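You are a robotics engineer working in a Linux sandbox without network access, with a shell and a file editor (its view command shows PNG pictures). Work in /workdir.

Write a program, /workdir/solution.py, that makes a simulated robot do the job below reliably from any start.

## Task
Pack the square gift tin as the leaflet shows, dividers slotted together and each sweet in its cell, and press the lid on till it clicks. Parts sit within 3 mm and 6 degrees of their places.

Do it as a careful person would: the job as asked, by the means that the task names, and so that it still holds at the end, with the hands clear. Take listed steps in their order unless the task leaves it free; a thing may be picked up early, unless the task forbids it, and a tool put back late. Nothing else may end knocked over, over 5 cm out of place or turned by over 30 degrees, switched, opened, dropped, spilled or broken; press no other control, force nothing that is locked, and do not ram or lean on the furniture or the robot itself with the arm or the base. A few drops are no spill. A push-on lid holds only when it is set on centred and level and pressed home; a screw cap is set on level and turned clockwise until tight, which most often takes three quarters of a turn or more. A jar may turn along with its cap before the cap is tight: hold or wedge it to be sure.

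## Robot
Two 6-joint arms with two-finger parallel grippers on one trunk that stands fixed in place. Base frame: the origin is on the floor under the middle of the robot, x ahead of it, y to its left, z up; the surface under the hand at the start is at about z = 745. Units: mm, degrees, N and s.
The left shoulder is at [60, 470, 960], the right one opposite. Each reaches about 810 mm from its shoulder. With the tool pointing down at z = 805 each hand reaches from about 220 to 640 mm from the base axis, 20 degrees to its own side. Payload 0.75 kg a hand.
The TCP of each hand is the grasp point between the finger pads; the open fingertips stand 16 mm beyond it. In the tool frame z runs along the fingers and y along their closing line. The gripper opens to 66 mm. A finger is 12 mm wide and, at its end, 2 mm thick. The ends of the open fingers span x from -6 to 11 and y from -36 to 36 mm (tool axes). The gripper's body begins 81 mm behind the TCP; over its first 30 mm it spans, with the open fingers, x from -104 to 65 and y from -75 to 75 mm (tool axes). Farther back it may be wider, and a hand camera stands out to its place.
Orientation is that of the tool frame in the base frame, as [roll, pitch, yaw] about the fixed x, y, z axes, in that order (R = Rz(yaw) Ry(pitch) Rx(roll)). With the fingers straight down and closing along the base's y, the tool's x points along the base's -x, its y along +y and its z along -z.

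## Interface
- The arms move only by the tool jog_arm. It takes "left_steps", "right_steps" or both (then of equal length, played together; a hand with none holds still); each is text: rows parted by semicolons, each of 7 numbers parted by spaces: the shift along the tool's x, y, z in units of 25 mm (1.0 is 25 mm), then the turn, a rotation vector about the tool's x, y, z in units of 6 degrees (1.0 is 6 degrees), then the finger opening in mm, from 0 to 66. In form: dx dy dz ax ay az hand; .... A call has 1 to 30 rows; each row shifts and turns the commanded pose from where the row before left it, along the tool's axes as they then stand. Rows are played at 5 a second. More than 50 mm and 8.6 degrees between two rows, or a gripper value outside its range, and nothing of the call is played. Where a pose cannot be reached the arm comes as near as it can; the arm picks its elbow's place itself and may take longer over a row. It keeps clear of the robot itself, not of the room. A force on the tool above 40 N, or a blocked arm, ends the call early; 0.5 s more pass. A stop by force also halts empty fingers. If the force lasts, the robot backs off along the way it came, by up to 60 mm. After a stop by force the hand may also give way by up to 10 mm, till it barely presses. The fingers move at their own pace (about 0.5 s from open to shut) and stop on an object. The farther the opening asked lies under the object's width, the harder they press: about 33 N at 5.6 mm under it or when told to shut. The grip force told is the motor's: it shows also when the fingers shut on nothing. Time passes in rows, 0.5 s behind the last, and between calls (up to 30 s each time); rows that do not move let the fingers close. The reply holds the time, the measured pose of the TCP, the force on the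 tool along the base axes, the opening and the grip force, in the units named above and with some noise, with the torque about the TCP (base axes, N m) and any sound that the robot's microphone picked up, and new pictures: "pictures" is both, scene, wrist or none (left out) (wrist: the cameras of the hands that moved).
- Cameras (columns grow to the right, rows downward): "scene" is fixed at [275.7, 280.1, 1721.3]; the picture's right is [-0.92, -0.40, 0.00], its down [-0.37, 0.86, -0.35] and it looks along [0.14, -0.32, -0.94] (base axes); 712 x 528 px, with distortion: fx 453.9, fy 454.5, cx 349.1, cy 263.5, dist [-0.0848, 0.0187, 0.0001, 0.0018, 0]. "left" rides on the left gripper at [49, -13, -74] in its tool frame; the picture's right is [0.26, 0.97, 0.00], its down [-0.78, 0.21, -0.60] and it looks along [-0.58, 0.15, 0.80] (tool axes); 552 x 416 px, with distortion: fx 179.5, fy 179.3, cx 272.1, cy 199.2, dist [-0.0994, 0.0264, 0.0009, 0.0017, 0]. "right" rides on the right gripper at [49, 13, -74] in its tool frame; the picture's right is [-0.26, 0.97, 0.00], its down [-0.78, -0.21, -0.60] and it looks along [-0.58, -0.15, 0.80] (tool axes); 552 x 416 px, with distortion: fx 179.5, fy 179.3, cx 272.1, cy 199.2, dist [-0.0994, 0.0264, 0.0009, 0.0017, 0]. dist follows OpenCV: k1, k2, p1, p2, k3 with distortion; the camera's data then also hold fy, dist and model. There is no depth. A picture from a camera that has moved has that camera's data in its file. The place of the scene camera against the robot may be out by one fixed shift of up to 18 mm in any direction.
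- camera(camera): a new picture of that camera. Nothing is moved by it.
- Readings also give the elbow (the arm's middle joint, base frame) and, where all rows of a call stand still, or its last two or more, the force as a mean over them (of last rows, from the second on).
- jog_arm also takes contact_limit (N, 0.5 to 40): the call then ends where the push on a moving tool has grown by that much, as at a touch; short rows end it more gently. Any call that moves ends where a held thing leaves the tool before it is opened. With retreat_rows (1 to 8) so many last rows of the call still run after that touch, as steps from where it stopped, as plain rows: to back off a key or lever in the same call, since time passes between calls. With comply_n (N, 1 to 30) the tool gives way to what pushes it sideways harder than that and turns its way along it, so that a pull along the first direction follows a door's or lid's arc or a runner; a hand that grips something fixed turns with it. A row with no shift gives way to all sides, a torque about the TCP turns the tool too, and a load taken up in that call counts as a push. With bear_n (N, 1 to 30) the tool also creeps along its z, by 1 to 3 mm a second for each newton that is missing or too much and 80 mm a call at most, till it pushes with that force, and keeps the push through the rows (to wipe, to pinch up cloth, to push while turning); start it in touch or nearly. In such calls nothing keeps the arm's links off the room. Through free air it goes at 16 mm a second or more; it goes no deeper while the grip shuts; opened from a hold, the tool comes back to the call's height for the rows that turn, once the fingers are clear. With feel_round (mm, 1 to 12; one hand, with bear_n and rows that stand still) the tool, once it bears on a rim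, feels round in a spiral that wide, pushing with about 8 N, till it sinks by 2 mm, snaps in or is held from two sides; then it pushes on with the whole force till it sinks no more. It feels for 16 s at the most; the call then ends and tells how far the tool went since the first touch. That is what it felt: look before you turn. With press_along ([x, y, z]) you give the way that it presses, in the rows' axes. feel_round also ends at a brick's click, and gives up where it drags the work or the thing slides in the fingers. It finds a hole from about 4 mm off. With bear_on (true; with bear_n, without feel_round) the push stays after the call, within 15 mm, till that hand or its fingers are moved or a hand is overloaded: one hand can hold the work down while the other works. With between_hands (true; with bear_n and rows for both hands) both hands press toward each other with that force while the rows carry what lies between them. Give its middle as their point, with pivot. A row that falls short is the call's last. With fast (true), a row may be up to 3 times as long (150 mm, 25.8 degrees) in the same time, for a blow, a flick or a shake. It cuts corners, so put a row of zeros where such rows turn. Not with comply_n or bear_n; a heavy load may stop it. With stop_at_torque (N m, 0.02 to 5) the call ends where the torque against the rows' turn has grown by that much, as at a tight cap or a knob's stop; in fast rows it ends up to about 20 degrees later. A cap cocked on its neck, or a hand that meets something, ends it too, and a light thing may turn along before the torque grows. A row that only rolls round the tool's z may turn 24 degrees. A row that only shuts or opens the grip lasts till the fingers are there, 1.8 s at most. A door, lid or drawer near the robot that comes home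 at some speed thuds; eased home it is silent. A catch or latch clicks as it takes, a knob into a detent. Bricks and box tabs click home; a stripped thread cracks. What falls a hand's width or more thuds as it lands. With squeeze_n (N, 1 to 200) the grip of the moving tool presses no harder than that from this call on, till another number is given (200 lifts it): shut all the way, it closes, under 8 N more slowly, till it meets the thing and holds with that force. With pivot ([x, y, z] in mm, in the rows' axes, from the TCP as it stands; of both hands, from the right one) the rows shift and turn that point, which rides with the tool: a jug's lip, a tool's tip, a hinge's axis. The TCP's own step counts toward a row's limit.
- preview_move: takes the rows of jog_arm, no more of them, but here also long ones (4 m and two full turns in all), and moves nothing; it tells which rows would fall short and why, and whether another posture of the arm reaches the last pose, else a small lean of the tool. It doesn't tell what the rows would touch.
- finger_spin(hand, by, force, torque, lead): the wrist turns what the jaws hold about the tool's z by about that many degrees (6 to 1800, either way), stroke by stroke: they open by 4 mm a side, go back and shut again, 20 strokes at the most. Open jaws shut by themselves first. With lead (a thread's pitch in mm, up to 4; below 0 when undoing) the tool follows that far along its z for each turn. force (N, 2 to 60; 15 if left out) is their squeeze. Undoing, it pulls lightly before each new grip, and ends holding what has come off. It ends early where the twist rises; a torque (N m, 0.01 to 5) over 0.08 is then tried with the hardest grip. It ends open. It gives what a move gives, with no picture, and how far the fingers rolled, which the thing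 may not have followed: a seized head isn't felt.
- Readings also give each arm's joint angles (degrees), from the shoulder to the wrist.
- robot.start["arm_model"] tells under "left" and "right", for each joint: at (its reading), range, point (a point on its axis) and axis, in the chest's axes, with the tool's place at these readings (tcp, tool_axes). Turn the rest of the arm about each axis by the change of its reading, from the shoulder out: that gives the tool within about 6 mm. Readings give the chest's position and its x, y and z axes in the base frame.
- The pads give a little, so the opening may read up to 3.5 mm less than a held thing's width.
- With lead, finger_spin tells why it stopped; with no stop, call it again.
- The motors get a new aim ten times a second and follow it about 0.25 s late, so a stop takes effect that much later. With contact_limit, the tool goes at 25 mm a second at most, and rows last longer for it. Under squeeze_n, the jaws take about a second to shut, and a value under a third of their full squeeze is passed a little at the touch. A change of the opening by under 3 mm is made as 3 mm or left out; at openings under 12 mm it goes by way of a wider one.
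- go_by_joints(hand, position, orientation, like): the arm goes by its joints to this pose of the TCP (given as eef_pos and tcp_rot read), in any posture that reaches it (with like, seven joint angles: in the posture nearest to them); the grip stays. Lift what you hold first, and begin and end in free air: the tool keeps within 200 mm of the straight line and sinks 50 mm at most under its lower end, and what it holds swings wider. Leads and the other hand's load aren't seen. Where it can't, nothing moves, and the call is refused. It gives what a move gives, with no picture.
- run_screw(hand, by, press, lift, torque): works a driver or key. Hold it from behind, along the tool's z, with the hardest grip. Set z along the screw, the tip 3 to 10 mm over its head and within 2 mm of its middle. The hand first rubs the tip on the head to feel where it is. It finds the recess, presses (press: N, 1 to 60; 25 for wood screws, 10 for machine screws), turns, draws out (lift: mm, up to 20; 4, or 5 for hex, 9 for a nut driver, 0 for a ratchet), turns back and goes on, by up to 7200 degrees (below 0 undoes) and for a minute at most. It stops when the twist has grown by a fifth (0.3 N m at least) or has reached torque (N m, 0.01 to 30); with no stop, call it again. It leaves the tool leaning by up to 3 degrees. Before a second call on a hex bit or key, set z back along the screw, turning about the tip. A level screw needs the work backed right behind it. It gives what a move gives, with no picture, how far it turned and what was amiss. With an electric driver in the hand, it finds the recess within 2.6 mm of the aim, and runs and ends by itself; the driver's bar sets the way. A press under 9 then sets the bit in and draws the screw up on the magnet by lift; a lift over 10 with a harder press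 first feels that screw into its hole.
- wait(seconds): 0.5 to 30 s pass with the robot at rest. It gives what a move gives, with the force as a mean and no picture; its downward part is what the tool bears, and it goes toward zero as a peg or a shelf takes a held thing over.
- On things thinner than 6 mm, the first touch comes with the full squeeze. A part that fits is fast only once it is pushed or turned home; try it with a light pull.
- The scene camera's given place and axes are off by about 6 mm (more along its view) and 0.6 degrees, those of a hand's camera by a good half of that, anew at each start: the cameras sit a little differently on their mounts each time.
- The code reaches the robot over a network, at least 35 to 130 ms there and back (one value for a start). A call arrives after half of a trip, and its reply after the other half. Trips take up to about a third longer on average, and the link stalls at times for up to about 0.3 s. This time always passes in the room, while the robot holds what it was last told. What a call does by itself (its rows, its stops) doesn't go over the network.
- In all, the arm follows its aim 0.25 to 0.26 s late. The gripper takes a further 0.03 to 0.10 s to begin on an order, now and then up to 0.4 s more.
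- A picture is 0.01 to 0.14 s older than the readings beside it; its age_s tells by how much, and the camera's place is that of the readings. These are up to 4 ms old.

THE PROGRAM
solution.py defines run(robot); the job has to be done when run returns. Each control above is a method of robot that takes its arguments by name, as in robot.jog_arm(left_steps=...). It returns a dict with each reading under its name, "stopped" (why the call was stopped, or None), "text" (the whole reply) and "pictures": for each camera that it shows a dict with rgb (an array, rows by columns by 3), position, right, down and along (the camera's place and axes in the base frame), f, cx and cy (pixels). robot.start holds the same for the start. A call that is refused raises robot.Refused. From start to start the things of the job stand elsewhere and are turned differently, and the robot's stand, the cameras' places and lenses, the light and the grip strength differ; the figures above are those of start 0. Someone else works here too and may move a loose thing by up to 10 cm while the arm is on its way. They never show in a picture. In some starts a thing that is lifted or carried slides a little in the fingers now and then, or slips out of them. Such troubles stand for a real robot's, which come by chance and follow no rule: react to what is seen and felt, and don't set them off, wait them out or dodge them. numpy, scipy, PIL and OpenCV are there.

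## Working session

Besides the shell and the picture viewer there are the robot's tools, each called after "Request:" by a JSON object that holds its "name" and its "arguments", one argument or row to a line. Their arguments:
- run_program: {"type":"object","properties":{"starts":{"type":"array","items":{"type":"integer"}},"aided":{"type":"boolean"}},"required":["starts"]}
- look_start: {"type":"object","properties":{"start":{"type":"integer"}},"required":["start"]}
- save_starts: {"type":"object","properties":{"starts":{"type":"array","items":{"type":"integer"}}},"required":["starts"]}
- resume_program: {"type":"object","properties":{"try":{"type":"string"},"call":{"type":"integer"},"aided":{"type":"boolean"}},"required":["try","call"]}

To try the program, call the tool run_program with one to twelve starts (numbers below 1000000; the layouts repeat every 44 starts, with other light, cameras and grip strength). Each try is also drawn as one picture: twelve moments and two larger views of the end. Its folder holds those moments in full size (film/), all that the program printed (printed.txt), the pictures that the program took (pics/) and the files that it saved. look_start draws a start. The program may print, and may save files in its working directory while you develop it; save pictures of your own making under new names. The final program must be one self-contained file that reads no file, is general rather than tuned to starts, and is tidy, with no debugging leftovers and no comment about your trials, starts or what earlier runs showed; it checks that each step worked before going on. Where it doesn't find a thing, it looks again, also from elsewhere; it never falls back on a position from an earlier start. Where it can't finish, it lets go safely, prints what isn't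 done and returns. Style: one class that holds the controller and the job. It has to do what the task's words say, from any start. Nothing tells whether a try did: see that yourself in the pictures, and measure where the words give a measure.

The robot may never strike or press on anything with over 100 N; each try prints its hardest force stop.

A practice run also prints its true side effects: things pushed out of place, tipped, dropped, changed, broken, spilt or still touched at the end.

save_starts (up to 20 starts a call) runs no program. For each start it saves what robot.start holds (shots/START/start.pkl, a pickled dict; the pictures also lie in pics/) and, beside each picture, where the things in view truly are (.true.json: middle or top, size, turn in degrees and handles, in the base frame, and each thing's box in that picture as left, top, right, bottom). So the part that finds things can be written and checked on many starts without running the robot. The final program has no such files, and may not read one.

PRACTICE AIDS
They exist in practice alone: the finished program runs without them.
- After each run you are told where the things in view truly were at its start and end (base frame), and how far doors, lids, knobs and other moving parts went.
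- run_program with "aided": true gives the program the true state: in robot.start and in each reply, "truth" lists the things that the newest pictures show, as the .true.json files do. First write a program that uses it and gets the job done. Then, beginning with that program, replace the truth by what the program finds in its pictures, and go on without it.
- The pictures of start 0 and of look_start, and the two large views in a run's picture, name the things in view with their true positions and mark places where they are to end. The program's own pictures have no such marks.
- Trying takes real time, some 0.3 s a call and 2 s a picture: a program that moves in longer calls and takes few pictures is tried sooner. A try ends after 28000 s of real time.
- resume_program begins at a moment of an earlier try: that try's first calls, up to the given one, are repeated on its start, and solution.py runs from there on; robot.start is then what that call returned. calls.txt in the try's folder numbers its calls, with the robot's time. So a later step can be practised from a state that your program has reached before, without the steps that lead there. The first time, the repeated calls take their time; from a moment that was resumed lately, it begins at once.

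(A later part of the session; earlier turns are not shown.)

```bash
cd /workdir && cat src/e_see.py
```

```text
    # --------------------------------------------------------------------- finding the things

    def park(self, side):
        pose = shift(360, SIGN[side] * 430, 1000) @ pointing_down(-SIGN[side] * 30, 5)
        if np.linalg.norm((self.tool(side) - pose)[:3, 3]) > 30:
            self.travel(side, pose)

    def look_around(self, side, spots):
        """Pictures of one spot (x, y, distance) after another."""
        for spot in spots:
            pose = lookout(side, *spot)
            if pose is not None:
                self.park(OTHER[side])
                self.travel(side, pose)
                yield self.look(side)

    def contents(self, tin, kinds=tuple(SIZE)):
        """What is in the tin, as solids."""
        return [placed(body(kind, 1.5), tin @ place) for kind, place in self.packed if kind in kinds]

    def carried(self):
        return [placed(body(arm.load, 2), self.tool(side) @ arm.hold) for side, arm in self.arms.items() if arm.load]

    def spot_tin(self, view):
        """Measures the tin in a picture that shows most of it: where it was last, or anywhere else."""
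        def guesses():
            if self.tin is not None:
                yield self.tin
            for _, pose in find("tin", view, (280, 740, -300, 300), 2, self.carried()):
                yield pose if self.tin is None else turned_like(pose, self.tin, 90)

        for guess in guesses():
            seen = fit("tin", guess, [view], (8, 8, 6, 2.5, 2.5, 3), 14, self.contents(guess) + self.carried())
            if seen.count > 90 and seen.share > 0.74:
                return seen
        return None

    def find_tin(self, side):
        near = [] if self.tin is None else [(*self.tin[:2, 3], 330)]
        spots = near + [(470, 0, 400), (470, 120, 380), (470, -120, 380), (590, 0, 380), (380, 0, 340)]
        overview = [self.look("scene")] if self.tin is None else []
        for view in itertools.chain(overview, self.look_around(side, spots)):
            seen = self.spot_tin(view)
            if seen:
                self.tin, self.tin_lost = level(seen.pose @ shift(z=TIN_TOP), TABLE), False
                return
        raise RuntimeError("the tin is not to be seen")

    def learn(self, view, seen, stay):
        """Adds a sighting of the tin, or of the fingers if there is no stay, to the calibration."""
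        doubt = np.diag(np.repeat((0.1, 0.3) if stay is None else (0.35, 0.12), 3)) ** 2
        weight = np.linalg.cholesky(inverse(inverse(seen.information + 1e-4 * np.eye(6)) + doubt)).T
        self.sightings.append(SimpleNamespace(side=view.side, joints=view.joints, pose=seen.pose, stay=stay,
                                              weight=weight, from_camera=inverse(view.pose) @ seen.pose))
        self.model = explain(self.sightings, {side: arm.given_mount for side, arm in self.arms.items()})
        self.tin = self.model.tin.get(stay, self.tin)
        for side, arm in self.arms.items():
            arm.offset, arm.mount = self.model.offset[side], self.model.mount[side]

    def find_fingers(self, side):
        """Finds how the camera sits on the hand, from the fingers in its picture."""
        self.set_fingers(side, SHOWN_GAP)
        for view in self.look_around(side, [(x, SIGN[side] * y, 330) for x, y in ((440, 300), (480, 200), (400, 100))]):
            view.hands = []
            seen = fit("fingers", view.tool, [view], (3.5, 3.5, 3.5, 0.4, 0.4, 0.4), 20)
            if seen.share > 0.8:
                self.learn(view, seen, None)
                return
        raise RuntimeError(f"the {side} camera does not show its fingers")

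    def sight_tin(self, side, count):
        """Sights the tin from so many sides; gives the evidence that its x axis runs from guide to guide."""
        arm, evidence = self.arms[side], []
        self.park(OTHER[side])
        self.set_fingers(side, 0)
        good = viewpoints(side, arm.camera, arm.mount, [("tin", self.tin, (3, 3, 3, 2, 2, 2), [], [])])
        known = [seen.joints for seen in self.sightings if seen.side == side and seen.stay == self.stay]
        for pose in varied(side, good[:len(good) // 3 + 1], count + 4, known):
            self.travel(side, pose)
            view = self.look(side)
            seen = self.spot_tin(view)
            if seen:
                self.learn(view, seen, self.stay)
                evidence.append(guide_evidence(view, seen.pose) - guide_evidence(view, seen.pose @ turn("z", 90)))
                if len(evidence) == count:
                    return sum(evidence)
        raise RuntimeError(f"the {side} camera cannot measure the tin")

    def calibrate(self):
        """Has both cameras sight the tin, which must stay put meanwhile; lays its x axis from guide to guide."""
        self.sightings = [seen for seen in self.sightings if seen.stay != self.stay]
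        self.tin_lost = True
        evidence = sum(self.sight_tin(side, count) for side, count in ((RIGHT, 3), (LEFT, 6), (RIGHT, 3)))
        if sum(seen.stay == self.stay for seen in self.model.used) < 10:
            raise RuntimeError("the sightings of the tin disagree")
        self.stay, self.tin_lost = self.stay + 1, False
        if evidence < 0:
            self.tin = self.tin @ turn("z", 90)

    def surroundings(self, kind, pose):
        """The solids that may hide a thing at this pose, and those that look like it."""
        solids = [placed(wall, self.tin) for wall in TIN_WALLS]
        solids += self.contents(self.tin, [other for other in SIZE if other != kind])
        alike = self.contents(self.tin, [kind])
        if kind in ("card", "blondie"):
            alike += [placed(body(kind, 1.5), thing.pose) for thing in self.stock(kind)
                      if not overlaps(kind, pose, thing.pose[:3, 3]) or thing.pose[2, 3] < pose[2, 3] - 12]
        if kind == "card" and apart(pose, self.tin) > 120 and pose[2, 3] < TABLE + FOOT[kind] + 4:
            solids.append(placed(RACK, pose))
        return solids, alike

    def measure(self, kind, guess, views, spread, radius, share=0.45):
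        """A thing's pose near the guess, or None if no such share of its edges bears it out."""
        solids, alike = self.surroundings(kind, guess)
        covered = kind == "blondie" and blocked(carry(guess, (0, 0, 60)), carry(guess, [(0, 0, 25)]), alike)[0]
        fits = [fit("covered blondie" if covered else kind, guess, views, spread, radius, solids, alike)]
        if kind == "card" and spread[0] > 3:
            along = lengthwise(views, fits[0].pose, alike)
            if abs(along) > 6:
                fits.insert(0, fit(kind, fits[0].pose @ shift(along), views, spread, radius, solids, alike))
        if kind == "fudge":
            across = np.take(spread, (1, 0, 2, 4, 3, 5))
            fits.append(fit(kind, guess @ turn("z", 90), views, across, radius, solids, alike))
        seen = max(fits, key=lambda result: result.count * result.share)
        if kind == "fudge" and sum(pecan_evidence(view, seen.pose, solids) for view in views) < 0:
            seen.pose = seen.pose @ turn("z", 90)
        count, share = (50, share + 0.15) if kind == "lid" else (12, share)
        return seen if seen.count >= count and seen.share > share else None

    def measure_in_cell(self, kind, middle, views, share=0.35):
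        """Measures a sweet near the middle of a cell, or else anywhere in it."""
        for spread, radius in (((3, 3, 0.3, 0.3, 0.3, 4), 14), ((7, 7, 0.3, 0.3, 0.3, 20), 24)):
            seen = self.measure(kind, middle, views, spread, radius, share)
            if seen and apart(seen.pose, middle) < 20:
                return seen
        return None

    def take_stock(self, side, wanted, spots):
        """Looks from one spot after another until it has found the wanted number of each kind of thing."""
        self.forget(*wanted)
        self.set_fingers(side, 0)
        tin = [placed(body("tin", 4), self.tin)]
        for view in self.look_around(side, spots):
            x, y, _ = carry(view.tool, (0, 0, view.tool[2, 3] - TABLE))
            span = view.pose[2, 3] - TABLE
            area = (max(self.edge + 10, x - span), min(860, x + span), y - span, y + span)
            for kind, count in wanted.items():
                for score, guess in find(kind, view, area, count + 1, tin):
                    seen = self.measure(kind, guess, [view], (8 if kind == "card" else 3, 3, 1, 0.3, 0.3, 4), 7)
                    if not seen:
                        continue
                    same = [t for t in self.loose if t.kind == kind and overlaps(kind, t.pose, seen.pose[:3, 3])]
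                    if all(score * seen.share > thing.merit for thing in same):
                        self.loose = [thing for thing in self.loose if not any(thing is old for old in same)]
                        notched = notches(view, seen.pose) if kind == "card" else 0.0
                        self.loose.append(loose_thing(kind, level(seen.pose), score * seen.share, notched))
            self.loose.sort(key=lambda thing: -thing.merit)
            if all(sum(thing.merit > LOOKS[kind][1] for thing in self.stock(kind)) >= count
                   for kind, count in wanted.items()):
                break
        self.loose = [thing for kind in SIZE for thing in self.stock(kind)[:wanted.get(kind)]]

    def stock(self, kind):
        return [thing for thing in self.loose if thing.kind == kind]

    def forget(self, *kinds):
        """Has the things of these kinds looked for anew."""
        self.loose = [thing for thing in self.loose if thing.kind not in kinds]

    def measure_tin(self, views):
        """Measures the tin near its last place; gives the pictures, each placed so that it agrees with the tin."""
        solids = self.contents(self.tin) + self.carried()
        seen = views and fit("tin", level(self.tin, TABLE), views, (4, 4, 0.4, 0.15, 0.15, 2), 15, solids)
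        if not seen or seen.count < 16 or seen.share < 0.62:
            self.tin_lost = True
            raise RuntimeError("the tin is not where it was")
        self.tin = seen.pose
        for view in views if len(views) > 1 else []:
            alone = fit("tin", self.tin, [view], (0.7, 0.7, 0.5, 0.2, 0.2, 0.2), 4, solids)
            view.pose = self.tin @ inverse(alone.pose) @ view.pose
        return views

    def look_at_tin(self, *cameras):
        return self.measure_tin([self.look(camera) for camera in cameras])

    def look_into_tin(self, *sides):
        """Pictures of the tin from over each of its quarters."""
        views, (x, y) = [], self.tin[:2, 3]
        for side in sides:
            self.set_fingers(side, 48)
            views += self.look_around(side, itertools.product((x - 30, x + 70), (y - 30, y + 30), [210]))
        return self.measure_tin(views)

    def confirm(self, side, thing):
        """Measures a loose thing from close by, and from either side if it does not show well."""
        if thing.kind == "tin":
            self.look_at_tin(side)
            thing.pose = self.tin
            return
        here = self.tool(side)
        for aside in (0, 14, -14):
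            if aside:
                self.move(side, within_reach(side, shift(z=15) @ here @ shift(y=aside)))
            view = self.look(side)
            seen = self.measure(thing.kind, thing.pose, [view], (4, 4, 0.5, 0.2, 0.2, 3), 14)
            if seen:
                break
        else:
            self.forget(thing.kind)
            raise RuntimeError(f"the {thing.kind} is not where it was")
        if aside:
            self.move(side, here)
        thing.pose, thing.inspected = level(seen.pose), True
        if thing.kind == "card":
            thing.notched = max(thing.notched, notches(view, seen.pose))

    def follow(self, side, spread, *watcher):
        """Measures the tin, unless the lid hides it, and how the held thing sits in the fingers; gives its pose."""
        arm, cameras = self.arms[side], (side, *watcher)
        self.check_hold(side)
        views = [self.look(camera) for camera in cameras] if arm.load == "lid" else self.look_at_tin(*cameras)
        guess = views[0].tool @ arm.hold
        seen = (self.measure(arm.load, guess, views, spread, 14)
                or self.measure(arm.load, guess, views, np.multiply(spread, 2.5), 36)
                or self.measure(arm.load, guess, views, spread, 14, share=0.28))
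        if not seen:
            raise RuntimeError(f"the {arm.load} does not show in the fingers")
        pose = turned_like(seen.pose, guess, PERIOD[arm.load])
        arm.hold = inverse(views[0].tool) @ pose
        return pose
```

```bash
cd /workdir && cat src/f_hand.py
```

```text
    # ------------------------------------------------------------------------------- handling

    def holds(self, side):
        """Whether the fingers still stand as wide as their load."""
        arm = self.arms[side]
        if arm.load and not max(0.4, HOLDS[arm.load].width - 9) < self.gap(side) < HOLDS[arm.load].width + 7:
            self.forget(arm.load)
            arm.load = None
        return bool(arm.load)

    def check_hold(self, side):
        kind = self.arms[side].load
        if not self.holds(side):
            raise RuntimeError(f"the {kind} is not in the fingers")

    def hover(self, way, thing):
        """Takes the open hand over a thing and looks at it."""
        height = cover(thing.kind) + (55 if thing.kind == "card" else 36)
        self.park(OTHER[way.side])
        self.set_fingers(way.side, 48)
        self.travel(way.side, within_reach(way.side, shift(z=height) @ thing.pose @ way.take @ way.grip))
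        self.confirm(way.side, thing)

    def pick(self, way, thing):
        """Grips a thing, looking at it again on the way down."""
        side, arm, kind, planned = way.side, self.arms[way.side], thing.kind, thing.pose

        def source():
            return turned_like(thing.pose, planned, PERIOD[kind]) @ way.take

        self.hover(way, thing)
        self.set_fingers(side, HOLDS[kind].width + (6 if in_cell(kind, thing.pose, self.tin) else HOLDS[kind].room))
        self.settle(side, shift(z=cover(kind) + 7) @ source() @ way.grip, 1.5)
        if kind != "card":                  # too little of a divider shows from so close
            self.confirm(side, thing)
        self.settle(side, source() @ way.grip, 1.0, 10)
        self.loose = [other for other in self.loose if other is not thing]
        arm.load, arm.source = kind, source()
        if kind in SWEETS and not in_cell(kind, thing.pose, self.tin):
            self.vacant = thing.pose
        self.set_fingers(side, 0)
        arm.hold = inverse(way.grip)        # the fingers centre and straighten what they shut on
        arm.hold[::2, 3] = (inverse(self.tool(side)) @ arm.source)[::2, 3]
        self.check_hold(side)

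    def holding(self, side, pose, height=0.0):
        """The tool pose that puts the held thing so high above this pose in the tin."""
        return within_reach(side, self.tin @ shift(z=height) @ pose @ inverse(self.arms[side].hold), 20)

    def lift(self, side):
        """Raises the fingertips, and what they hold, over the tin's rim."""
        arm, here = self.arms[side], self.tool(side)
        rise = HOVER - ((here @ arm.hold)[2, 3] if arm.load else carry(here, TIP)[2])
        if rise > 4:
            self.move(side, within_reach(side, shift(z=rise) @ here), 10)

    def bring(self, side, target):
        """Lifts the held thing and carries it over its place in the tin, first drawing it back from the leaflet."""
        self.lift(side)
        self.check_hold(side)
        over = self.holding(side, target, HOVER - TABLE - target[2, 3])
        if self.tool(side)[0, 3] > over[0, 3] + 150:
            self.move(side, shift(-110) @ self.tool(side))
        self.move(side, over, 24, straight=False)

    def release(self, side, more):
        """Opens the fingers by so much and draws them up."""
        self.set_fingers(side, self.gap(side) + more)
        self.arms[side].load = None
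        self.lift(side)

    def watch(self, way, kind, doubt, heights):
        """Takes the free hand to where its camera sees a thing at these heights over its place in the tin."""
        side, arm = OTHER[way.side], self.arms[OTHER[way.side]]
        target, things = self.tin @ way.stop @ way.put, []
        for height in heights:
            pose = shift(z=height) @ target
            solids, alike = self.surroundings(kind, pose)
            things.append((kind, pose, doubt, solids + gripper(pose @ way.grip, HOLDS[kind].width), alike))
        things.append(("tin", self.tin, (3, 3, 0.3, 0.1, 0.1, 2),
                       gripper(things[0][1] @ way.grip, HOLDS[kind].width) + [placed(body(kind), things[0][1])], []))
        x, y, z = SIZE[kind]
        other = np.r_[carry(way.grip, HAND), corners((-x / 2, x / 2, -y / 2, y / 2, z))]
        swept = [carry(level(target, z) @ turn("y", tilt), other) for z in (target[2, 3], HOVER) for tilt in (-5, 5)]
        poses = viewpoints(side, arm.camera, arm.mount, things, np.concatenate(swept))
        if self.arms[way.side].lost_aim or SIGN[side] * (self.tool(way.side) - self.tin)[1, 3] > TIN_OUT:
            self.lift(way.side)             # the working hand is in the way
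            self.park(way.side)
        self.set_fingers(side, 0)
        self.travel(side, poses[0])

    def offset(self, kind, place, pose):
        """The twist by which a thing is off its place in the tin."""
        return untwist(inverse(self.tin @ place) @ turned_like(pose, self.tin @ place, PERIOD[kind]))

    def enter_card(self, way):
        """Gets a divider past the rim. It is barely shorter than the tin is wide, so one end goes in
        first and keeps pushing the wall while the other end follows."""
        side, watcher, target = way.side, OTHER[way.side], way.stop @ way.put
        end = -1 if way.grip[0, 2] >= 0 else 1

        def tilted(room, depth, tilt):
            corner = shift(end * (TIN_IN - room), 0, TIN_TOP - TIN_FLOOR - depth) @ turn("y", end * tilt)
            return self.holding(side, target @ corner @ shift(-end * SIZE["card"][0] / 2))

        self.bring(side, target @ shift(-7 * end))
        self.follow(side, (5, 0.4, 2.5, 0.1, 4, 0.3), watcher)
        self.settle(side, tilted(8, 9, 7), 2, 8)
        before = self.tin @ target
        for room in (-2.5, -5.5, -8.5):
            self.move(side, tilted(room, 8, 5), 3, learn=0)
            self.look_at_tin(side)
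            if end * (inverse(before) @ self.tin @ target)[0, 3] > 1.2:
                break
        pose = self.follow(side, (2, 0.3, 2, 0.1, 3, 0.3), watcher)
        self.arms[side].hold = self.arms[side].hold @ shift(-(inverse(self.tin @ target) @ pose)[0, 3])
        self.move(side, tilted(-4.5, 13, 1), 2, learn=0)

    def slot_card(self, way):
        """Lowers a divider into the guides, or into the slots of those that it crosses; anew if it catches."""
        side, watcher, target = way.side, OTHER[way.side], way.stop @ way.put

        def off():
            error = self.offset("card", target, self.follow(side, (0.3, 0.3, 2, 0.1, 3, 0.3), watcher))
            self.arms[side].hold = self.arms[side].hold @ shift(-error[0])      # the walls centre it
            return error

        self.watch(way, "card", (4, 0.05, 2, 0.05, 4, 0.05), (50, 0))
        if not inside(self.tool(side) @ self.arms[side].hold, self.tin, GRID_TOP):
            self.enter_card(way)
        push, pushing = 4, False
        for _ in range(12):
            error = off()
            if error[2] < 2.2 and np.all(np.abs(error[1:]) < (2.5, 6, 5, 3, 1.5)):
                self.move(side, shift(z=-2) @ self.tool(side), learn=0)
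                self.release(side, 12)
                return
            if TIN_FLOOR + error[2] + TIN_IN * abs(math.radians(error[4])) > TIN_TOP - 3:
                raise RuntimeError("the divider hangs on the rim")
            pushing = error[2] < (6 if pushing else 23)
            if pushing:
                self.move(side, self.holding(side, target, -push if error[2] > 1 else -2), 3, learn=0)
                push = min(push + 4, 20)
            else:
                self.settle(side, self.holding(side, target, 34), 0.9, 4)
                off()
                self.move(side, self.holding(side, target, 17), 3, learn=0)
        raise RuntimeError("the divider has not gone home")

    def set_sweet(self, way):
        """Lowers a sweet into its cell, but not so far that it drags one under it along, or that the
        opening fingers wedge between the dividers and lift them."""
        side, target = way.side, way.stop @ way.put

        def wedged(tool):
            return np.ptp(fingers_at(inverse(self.tin) @ tool, self.gap(side) + LET_GO, GRID_TOP), 0).max() > CELL - 4.4

        self.park(OTHER[side])
        self.bring(side, target)
        self.follow(side, (3, 1, 2.5, 0.7, 0.7, 3))
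        self.settle(side, self.holding(side, target, 42 - target[2, 3]), 2.5, 10)
        self.follow(side, (2, 1, 1.5, 0.5, 0.5, 3))
        least = 3.0 if way.stop[2, 3] > TIN_FLOOR + 1 else 0.8
        air = next(air for air in itertools.count(least, 0.5) if not wedged(self.holding(side, target, air - 1)))
        self.settle(side, self.holding(side, target, air + 4), 2, 8)
        for more in (0, 1.5, 3):
            self.settle(side, self.holding(side, target, air + more), 0.9, 3)
            if not wedged(self.tool(side)):
                break
        self.release(side, LET_GO)

    def lay_lid(self, way):
        """Lays the lid over the rim, and anew toward any side that stays up; gives the tool's pose there.

        The lid hides the tin from the hand that holds it, so the other looks whether the tin has moved.
        """
        side, target, spread, known = way.side, way.stop @ way.put, (3, 3, 4, 3, 3, 3), self.tin
        self.watch(way, "lid", spread, (30,))
        self.look_at_tin(OTHER[side])
        self.tin, self.tin_lost = level(known if apart(known, self.tin) < 5 else self.tin, TABLE), True
        self.bring(side, target)
        self.follow(side, spread)
        nudge = np.zeros(2)
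        for _ in range(6):
            self.settle(side, shift(*nudge) @ self.holding(side, target, 21), 2)
            self.follow(side, spread)
            seat = shift(*nudge) @ self.holding(side, target)
            self.settle(side, shift(z=17) @ seat, 0.8)
            self.move(side, shift(z=-2) @ seat, 3, learn=0)
            lid = self.follow(side, spread)
            if tilt_of(lid) < 1.6 and lid[2, 3] < TABLE + LID_HOME + 5:
                return seat
            nudge += np.clip(-45 * lid[:2, 2], -2.5, 2.5)
        raise RuntimeError("the lid does not go over the rim")

    def set_lid(self, way):
        """Sets the lid on centred and level, and presses harder and harder until it clicks."""
        side, self.heard = way.side, ""
        seat = self.lay_lid(way)
        inward = turn("z", bearing(side, seat[:3, 3]))
        for depth in (18, 26, 34, 44, 54):
            self.move(side, shift(*carry(inward, (-0.35 * depth, 0, -depth))) @ seat, 3, learn=0)
            if "snap" in self.heard or "click" in self.heard:
                self.move(side, self.tool(side), learn=0)
                self.release(side, 20)
                return
        raise RuntimeError("the lid does not click")

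    def set_down(self, side, pose):
        """Sets what the hand holds down outside the tin."""
        target = inverse(self.tin) @ pose
        self.park(OTHER[side])
        self.bring(side, target)
        self.settle(side, self.holding(side, target, 10), 0.8)
        self.move(side, self.holding(side, target), 3, learn=0)
        self.release(side, 10)

    def unstack(self, thing):
        """Takes the upper blondie back to the tray, to get at the one under it."""
        self.way = route(thing.kind, thing.pose, inverse(self.tin) @ self.vacant, self.tin, [])
        if self.way.cost == math.inf:
            raise RuntimeError("the tray is out of reach")
        self.pick(self.way, thing)
        self.set_down(self.way.side, self.vacant @ self.way.put)
        self.loose.append(loose_thing(thing.kind, self.vacant))
```

```bash
cd /workdir && cat src/g_job.py src/y_run.py src/z_dev.py; cat vt.py
```

```text
    # -------------------------------------------------------------------------------- the job

    def free_hands(self):
        return [side for side in (RIGHT, LEFT) if not self.arms[side].load]

    def recover(self, trouble):
        """Gets the hands clear after something went wrong, the upper one first, and finds the tin again."""
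        print(f"Trying again: {trouble}.")
        self.reply = self.robot.wait(seconds=1)
        halted = any(arm.lost_aim for arm in self.arms.values())
        for side, arm in sorted(self.arms.items(), key=lambda item: -self.tool(item[0])[2, 3]):
            if (not self.holds(side) or arm.load == "tin") and not arm.opening:
                self.release(side, LET_GO)
            self.lift(side)
            if halted and not arm.load:
                self.park(side)
        if self.tin_lost:
            self.find_tin(self.free_hands()[0])

    def persist(self, step, *arguments):
        """Does a step, and does it anew where something goes wrong."""
        trouble = None
        for _ in range(7):
            try:
                if trouble:
                    self.recover(trouble)
                return step(*arguments)
            except (RuntimeError, self.robot.Refused) as error:
                trouble = error
        raise trouble

    def first_look(self):
        for side in self.arms:
            self.park(side)
        self.find_tin(RIGHT)
        for side in self.arms:
            self.find_fingers(side)

    def survey(self):
        """Finds the things round the tin, and the table's edge."""
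        self.take_stock(RIGHT, {"fudge": 4, "blondie": 2}, SURVEY[RIGHT])
        self.take_stock(LEFT, {"card": 4, "lid": 1}, SURVEY[LEFT])
        points = [np.zeros((0, 3))] + [border(lid.pose, 194, 194) for lid in self.stock("lid")]
        points += [border(card.pose, 182, 24) for card in self.stock("card")]
        sweets = [thing.pose[:2, 3] for kind in ("fudge", "blondie") for thing in self.stock(kind)]
        if sweets:
            middle, size, angle = cv2.minAreaRect(np.float32(sweets))
            self.tray = shift(*middle, TABLE) @ turn("z", angle)
            points.append(border(self.tray, size[0] + 82, size[1] + 82))
        self.obstacles = np.concatenate(points)
        self.edge = np.r_[self.obstacles, border(self.tin, 186, 186)][:, 0].min()
        for view in self.look_around(LEFT, [(self.edge - 20, 0, 330)]):
            self.edge = table_edge(view, self.edge)

    def draw_tin(self):
        """Slides the tin by its wall to a spot where both arms reach into it, unless it still stands there."""
        def stands_at(spot, within):
            return apart(spot, self.tin) < within and abs(wrap(yaw_of(spot) - yaw_of(self.tin), 90)) < 10

        if self.spot is not None and stands_at(self.spot, 25):
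            return
        for path in itertools.islice(slides(self.tin, self.model.tin[0], self.obstacles, self.edge), 40):
            spot = path[-1]
            if not stands_at(spot, 12):
                way = min((plan(side, "tin", self.tin, spot, self.tin) for side in self.free_hands()),
                          key=lambda way: way.cost)
                if way.cost == math.inf:
                    continue
                self.pick(way, loose_thing("tin", self.tin))
                for pose in path:
                    self.move(way.side, self.holding(way.side, inverse(self.tin) @ pose @ way.put), 8)
                    self.tin = pose
                self.release(way.side, 12)
            self.spot = spot
            return

    def fetch(self, kind, place):
        """Picks up the next thing of a kind: dividers with their slots up first, then what lies in the tin."""
        def way_for(thing):
            return route(kind, thing.pose, place, self.tin, [cell for step, cell in self.to_do() if step == "snowball"])

        def rank(thing):
            return -thing.notched, not in_cell(kind, thing.pose, self.tin), -apart(thing.pose, shift(*shoulder(RIGHT)))

        if not self.stock(kind):
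            self.search(kind)
        if kind == "lid":
            self.look_into_tin(LEFT)
        for thing in self.stock(kind):
            if kind == "blondie" and thing.pose[2, 3] > TABLE + place[2, 3] + 12:
                self.unstack(thing)
            if kind in ("card", "fudge") and not thing.inspected:       # slots and pecans show only from close by
                way = way_for(thing)
                if way.cost < math.inf:
                    self.hover(way, thing)
        for thing in sorted(self.stock(kind), key=rank):
            self.way = way_for(thing)
            if self.way.cost < math.inf and (thing.notched > 0.15 or len(self.packed) >= 2):
                self.pick(self.way, thing)
                return
        self.forget(kind)
        raise RuntimeError(f"no fitting {kind} is within reach")

    def search(self, kind):
        """Looks for the things of a kind that are not packed yet: in the tin's free cells, then on the table."""
        side, found = RIGHT if kind in SWEETS else LEFT, []
        spots = SURVEY[side]
        if kind in SWEETS and self.tray is not None:
            spots = [(self.tray[0, 3] + x, self.tray[1, 3], 220) for x in (60, -30, 130)] + spots
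        if kind in SWEETS:
            views = self.look_into_tin(RIGHT, LEFT)
            for _, place in self.to_do()[:-1]:
                seen = self.measure_in_cell(kind, self.tin @ place, views, 0.35 if kind == "snowball" else 0.6)
                if seen and not any(overlaps(kind, pose, seen.pose[:3, 3]) for pose in found):
                    found.append(seen.pose)
        missing = sum(step == kind for step, _ in self.to_do()) - len(found)
        if missing > 0:
            self.take_stock(side, {kind: missing}, spots)
        self.loose += [loose_thing(kind, pose) for pose in found]

    def judge(self, kind, place, pose, within):
        """Counts a thing as packed if it sits so near its place, else as loose.

        A divider can only ride up. A pecan that lies crosswise passes only at the last of the limits.
        """
        off = self.offset(kind, place, pose)
        if kind == "card":
            home = off[2] + TIN_IN * abs(math.radians(off[4])) < within
        else:
            home = math.hypot(*off[:2]) < within and (kind == "snowball" or abs(off[5]) < 2 * within)
        if kind == "fudge" and abs(wrap(yaw_of(pose) - yaw_of(self.tin), 180)) > 45:
            home = home and within >= LIMITS[-1]
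        if home:
            self.packed.append((kind, place))
        else:
            self.loose.append(loose_thing(kind, pose))

    def to_do(self):
        return [(kind, place) for kind, place in STEPS if not any(np.allclose(place, done) for _, done in self.packed)]

    def pack(self, kind, place):
        """Takes a thing to its place, and anew until it is seen to sit there."""
        count = len(self.packed)
        for attempt in range(6):
            self.draw_tin()
            if len(self.free_hands()) == 2:
                self.fetch(kind, place)
            way = self.way
            if kind in SWEETS:
                self.set_sweet(way)
                guess = self.tin @ way.stop @ turn("z", yaw_of(way.put @ inverse(way.take)))
                seen = self.measure_in_cell(kind, guess, self.look_at_tin(way.side))
                if not seen:
                    self.forget(kind)
                    raise RuntimeError(f"the {kind} is not in its cell")
                self.judge(kind, place, seen.pose, (1.3 if kind == "blondie" else 1.7) + 0.2 * attempt)
            else:
                (self.slot_card if kind == "card" else self.set_lid)(way)
                self.packed.append((kind, place))
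            if len(self.packed) > count:
                return
        raise RuntimeError(f"the {kind} does not come to sit in its place")

    def review(self, newest, within):
        """Looks whether all that is packed sits in its place, the newest kind of thing so near to it."""
        views = self.look_into_tin(RIGHT, LEFT)
        for kind, place in sorted(self.packed, key=lambda entry: entry[1][2, 3]):
            self.packed = [entry for entry in self.packed if entry[1] is not place]
            if kind == "card":
                seen = self.measure(kind, self.tin @ place, views, (0.3, 1, 5, 2, 2, 0.5), 14, 0.3)
            else:
                seen = self.measure_in_cell(kind, self.tin @ place, views)
            if seen and not (kind == "blondie" and self.stock(kind)):       # not one that lies on a loose one
                self.judge(kind, place, seen.pose, within if kind == newest else LIMITS[-1])
            else:
                self.loose.append(loose_thing(kind, seen.pose if seen else self.tin @ place))

    def fill(self, steps):
        """Does what is left of these steps of the leaflet, far places first; tells whether anything was left."""
        count = len(self.packed)
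        for kind, places in steps:
            for place in sorted(places, key=lambda place: -apart(self.tin @ place, shift(*shoulder(RIGHT)))):
                if any(place is left for _, left in self.to_do()):
                    self.persist(self.pack, kind, place)
        return len(self.packed) > count

    def withdraw(self):
        """Lets go of anything still held and takes both hands clear."""
        self.tin_lost = False
        for side in self.arms:
            if self.holds(side):
                self.set_down(side, self.arms[side].source)
        for side in self.arms:
            self.park(side)

    def finish(self):
        """Follows the leaflet; after each kind of thing it looks the whole tin over and mends what is amiss."""
        for count in (2, 4, 5, 6):
            for within in LIMITS:
                if self.fill(LEAFLET[:count]):
                    self.persist(self.review, LEAFLET[count - 1][0], within)
        self.fill(LEAFLET)

    def run(self):
        try:
            for step in (self.first_look, self.calibrate, self.survey, self.draw_tin, self.calibrate):
                self.persist(step)
            self.finish()
            print("The tin is packed and its lid has clicked.")
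        except Exception as trouble:
            print(f"Not done: {', '.join(kind for kind, _ in self.to_do())} ({trouble}).")
        try:
            self.persist(self.withdraw)
        except Exception as trouble:
            print(f"The hands are not clear ({trouble}).")


def run(robot):
    TinPacker(robot).run()


# ---- dev harness
import pickle, time, traceback, os
np.set_printoptions(suppress=True, linewidth=200, precision=2)
LOG = open("log.txt", "w")
def log(*a):
    print(*a, file=LOG, flush=True)
class Spy:
    def __init__(s, r): s.r = r; s.start = r.start; s.Refused = r.Refused; s.n = 0; s.truth = r.start.get("truth")
    def __getattr__(s, name):
        def f(**k):
            s.n += 1
            r = getattr(s.r, name)(**k)
            if r.get("truth"): s.truth = r["truth"]
            extra = {a: b for a, b in r.items() if a not in s.start and a != "truth" and name != "camera" and "mean" not in a and "allow a turn" not in a}
            if extra or r.get("stopped"): log("   #%d" % s.n, name, str(extra)[:300], r.get("stopped") or "")
            return r
        return f
class Dev(TinPacker):
    views = []
    def look(s, camera):
        v = super().look(camera)
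        d = dict(vars(v)); d["rgb"] = v.rgb.astype(np.uint8); d["truth"] = s.robot.truth; d["call"] = s.robot.n
        d["tag"] = "/".join(f.name for f in traceback.extract_stack()[-4:-1]); d["gap"] = s.gap(camera) if v.side else 0; d["fits"] = v.fits = []
        v.number = len(s.views); s.views.append(d); return v
    plays = []
    def play(s, side, aims, **k):
        q0 = joints_for(side, s.read(side)); a0 = joints_for(side, s.arms[side].aim); t0 = s.reply["time"]
        super().play(side, aims, **k)
        s.plays.append(dict(n=s.robot.n, side=side, q0=q0, a0=a0, aims=np.array([joints_for(side, a) for a in aims]), q1=joints_for(side, s.read(side)), load=s.arms[side].load, F=s.reply[side + "_wrist_force"], T=s.reply[side + "_wrist_torque"], dt=s.reply["time"] - t0))
    def move(s, side, pose, *a, **k):
        super().move(side, pose, *a, **k)
        log("      #%d move" % s.robot.n, side[0], carry(pose, TIP).round(1), "miss", s.miss(side).round(1), "trim", s.arms[side].trim, "F", s.reply[side + "_wrist_force"], "gap", s.gap(side))
    def set_fingers(s, side, *a, **k):
        super().set_fingers(side, *a, **k); log("      #%d fingers" % s.robot.n, side[0], a, k, s.gap(side), s.reply[side + "_grip_force"])
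    def learn(s, view, seen, stay):
        super().learn(view, seen, stay); a = s.arms[view.side]
        log("   learn", view.side, "stay", stay, "out", len(s.sightings) - len(s.model.used), a.offset, untwist(inverse(a.given_mount) @ a.mount))
    def sight_tin(s, *a):
        r = super().sight_tin(*a); log("  calibrated", a, "guides %.1f" % r, s.tin[:3, 3], "%.1f" % yaw_of(s.tin)); return r
    def take_stock(s, *a):
        super().take_stock(*a); log("  stock", [(t.kind, t.pose[:2, 3].round().tolist(), round(yaw_of(t.pose)), round(float(t.merit), 2)) for t in s.loose if t.kind in a[1]])
    def draw_tin(s):
        t = s.tin; super().draw_tin()
        if t is not s.tin: log("  drew tin", t[:2, 3], "%.1f" % yaw_of(t), "->", s.tin[:2, 3], "%.1f" % yaw_of(s.tin), "edge", s.edge)
    def snap(s, tag):
        n = s.robot.n + getattr(s, "base", 0); log("SNAP", n, tag, "t %.0f" % s.reply["time"])
        pickle.dump({k: v for k, v in vars(s).items() if k not in ("robot", "reply")}, open("snap%d.pkl" % n, "wb"))
    def restore(s, run, n):
        vars(s).update(pickle.load(open("/workdir/runs/%s/snap%d.pkl" % (run, n), "rb"))); s.base = n
    def pack(s, kind, place):
        s.snap((kind, place[:3, 3])); super().pack(kind, place)
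    def recover(s, trouble):
        log("TROUBLE", trouble); print("#%d" % s.robot.n, end=" "); super().recover(trouble)
    def follow(s, side, *a):
        p = super().follow(side, *a); r = inverse(s.tin) @ p
        log("   follow", s.arms[side].load, "in tin", r[:3, 3], Rotation.from_matrix(r[:3, :3]).as_euler("xyz", degrees=True), "tip", carry(inverse(s.arms[side].hold), TIP)); return p
    def offset(s, kind, place, pose):
        r = super().offset(kind, place, pose); log("  OFFSET", kind, place[:3, 3], r); return r
    def pick(s, r, thing):
        kind, pose = thing.kind, thing.pose
        log("  PICK", r.side, kind, pose[:2, 3].round(), getattr(r, "stop", pose)[:2, 3].round(), "cost %.1f lean %.0f roll %.0f %.0f" % (r.cost, -np.degrees(np.arcsin(r.grip[2, 0])), np.degrees(np.arcsin(r.take[2, 1])), np.degrees(np.arcsin(r.put[2, 1]))), "yaw %.0f turn %.0f" % (yaw_of(pose @ r.take), yaw_of(r.put @ inverse(r.take))), "notch %.2f" % thing.notched)
        super().pick(r, thing)
_fit = fit
def fit(kind, guess, views, *a, **k):
    r = _fit(kind, guess, views, *a, **k)
    log("    fit", kind, [v.number for v in views], "at", r.pose[:3, 3].round(1), "%.1f" % yaw_of(r.pose), "d", untwist(inverse(guess) @ r.pose).round(1), "n %d %.2f" % (r.count, r.share))
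    for v in views: v.fits.append((kind, inverse(v.pose) @ r.pose, inverse(v.pose) @ guess))
    return r
def run(robot):
    t = time.time(); job = Dev(Spy(robot))
    try: main(job)
    except Exception: traceback.print_exc(); log(traceback.format_exc())
    finally:
        pickle.dump(job.views, open("views.pkl", "wb")); pickle.dump(job.plays, open("plays.pkl", "wb"))
        print("calls", job.robot.n, "sim %.0f real %.0f" % (job.reply["time"], time.time() - t))
def main(job): job.run()
from dv import *
import json,time
exec(open('src/a_geo.py').read()+open('src/b_vis.py').read())
NM={'gift':'tin','lid':'lid','divider':'card','fudge':'fudge','snow':'snowball','blond':'blondie'}
def truths(things):
    out={}
    for t in things:
        k=[v for a,v in NM.items() if a in t['name']]
        if k: out.setdefault(k[0],[]).append(shift(*t['centre'][:2],t['foot_top_z'][0])@turn('z',t['yaw']))
    return out
def truth(s): return truths(json.load(open(f'shots/{s}/pics/000_scene.true.json'))['things'])
def calviews(s,tags):
    CAL=pickle.load(open('cal5.pkl','rb')); out=[]
    for e in pics(f'runs/006_start{s}'):
        if e['tag'] in tags:
            h=e['cam']; v=make_view(e['pic']); c=CAL[s,h]; M=np.eye(4); M[:3,3],M[:3,:3]=c['m']; sg=-1 if h=='left' else 1
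            q=joints_for(h,v.pose@inverse(M))+c['x'][:6]*[sg,1,1,sg,1,sg]; M[:3,3],M[:3,:3]=c['true']; v.tool=tool_pose(h,q); v.raw=v.pose; v.pose=v.tool@M
            v.gap=e['read'][h+'_finger_gap']; v.hands=gripper(v.tool,v.gap); v.side=h; out.append(v)
    return out
def draw(v,items,sc=2,mask=False,solids=()):
    im=cv2.resize(v.rgb[:,:,::-1].astype(np.uint8),None,fx=sc,fy=sc,interpolation=cv2.INTER_CUBIC)
    if mask:
        h,w=v.rgb.shape[:2]; g=np.stack(np.meshgrid(np.arange(w),np.arange(h)),-1).reshape(-1,1,2).astype(float)
        K=np.array([[v.focal[0],0,v.centre[0]],[0,v.focal[1],v.centre[1]],[0,0,1]]); u=cv2.undistortPoints(g,K,np.array(v.dist))[:,0]
        m=blocked(v.pose[:3,3],carry(v.pose,np.c_[u,np.ones(len(u))]*300),v.hands).reshape(h,w).astype(np.uint8)
        cv2.drawContours(im,cv2.findContours(cv2.resize(m,None,fx=sc,fy=sc),cv2.RETR_LIST,cv2.CHAIN_APPROX_NONE)[0],-1,(0,255,0),1)
    for it in items:
        k,p=it[:2]; col=it[2] if len(it)>2 else (255,255,0)
        for e in EDGES[k](carry(inverse(p),v.pose[:3,3])):
            X=carry(p,e[1]); X=X[~blocked(v.pose[:3,3],X,[*v.hands,*solids] if k!='finger' else [])]
            for u in project(v,X):
                if abs(u).max()<2000: cv2.circle(im,tuple(np.round(((u+.5)*sc-.5)*16).astype(int).tolist()),14,col,-1,cv2.LINE_AA,4)
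    return im
def around(v,im,P,sc,r=60):
    u=((project(v,np.array(P)))*sc).astype(int); r=int(r*sc); im=np.pad(im,((r,r),(r,r),(0,0))); u=np.clip(u,0,np.array(im.shape[1::-1])-2*r)
    return im[u[1]:u[1]+2*r,u[0]:u[0]+2*r]

def rect(v,pose,xr,yr,res=4,grid=10):
    xs=np.arange(xr[0],xr[1],1/res);ys=np.arange(yr[1],yr[0],-1/res)
    G=np.stack(np.meshgrid(xs,ys,[0]),-1)[:,:,0]
    im=cv2.remap(v.rgb,project(v,carry(pose,G)).astype(np.float32),None,cv2.INTER_CUBIC).clip(0,255).astype(np.uint8)[:,:,::-1].copy()
    if grid:
        for x in range(-300,300,grid):
            for y in range(-300,300,grid):
                cv2.circle(im,(int(round((x-xr[0])*res)),int(round((yr[1]-y)*res))),2 if x==0 or y==0 else 1,(255,255,0),-1)
    return im

def load(run):
    V=[SimpleNamespace(**d) for d in pickle.load(open(f'runs/{run}/views.pkl','rb'))]
    for i,v in enumerate(V): v.rgb=v.rgb.astype(np.float32); v.number=i
    return V
def bgr(v,sc=1): return cv2.resize(v.rgb[:,:,::-1].astype(np.uint8),None,fx=sc,fy=sc,interpolation=cv2.INTER_AREA if sc<1 else cv2.INTER_CUBIC)
def label(im,t): im=im.copy(); cv2.putText(im,str(t),(4,16),0,.5,(0,0,0),3); cv2.putText(im,str(t),(4,16),0,.5,(255,255,0),1); return im
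S8=[1, 6, 11, 15, 18, 19, 20, 26, 2, 13, 27, 30]
def shown(v,sc=1,mask=False,guess=False,kinds=None):
    it=[(k,v.pose@g,(255,0,255)) for k,p,g in v.fits if guess and (not kinds or k in kinds)]+[(k,v.pose@p) for k,p,g in v.fits if not kinds or k in kinds]
    return label(draw(v,it,sc,mask),'%d #%d %s'%(v.number,v.call,v.tag))
```

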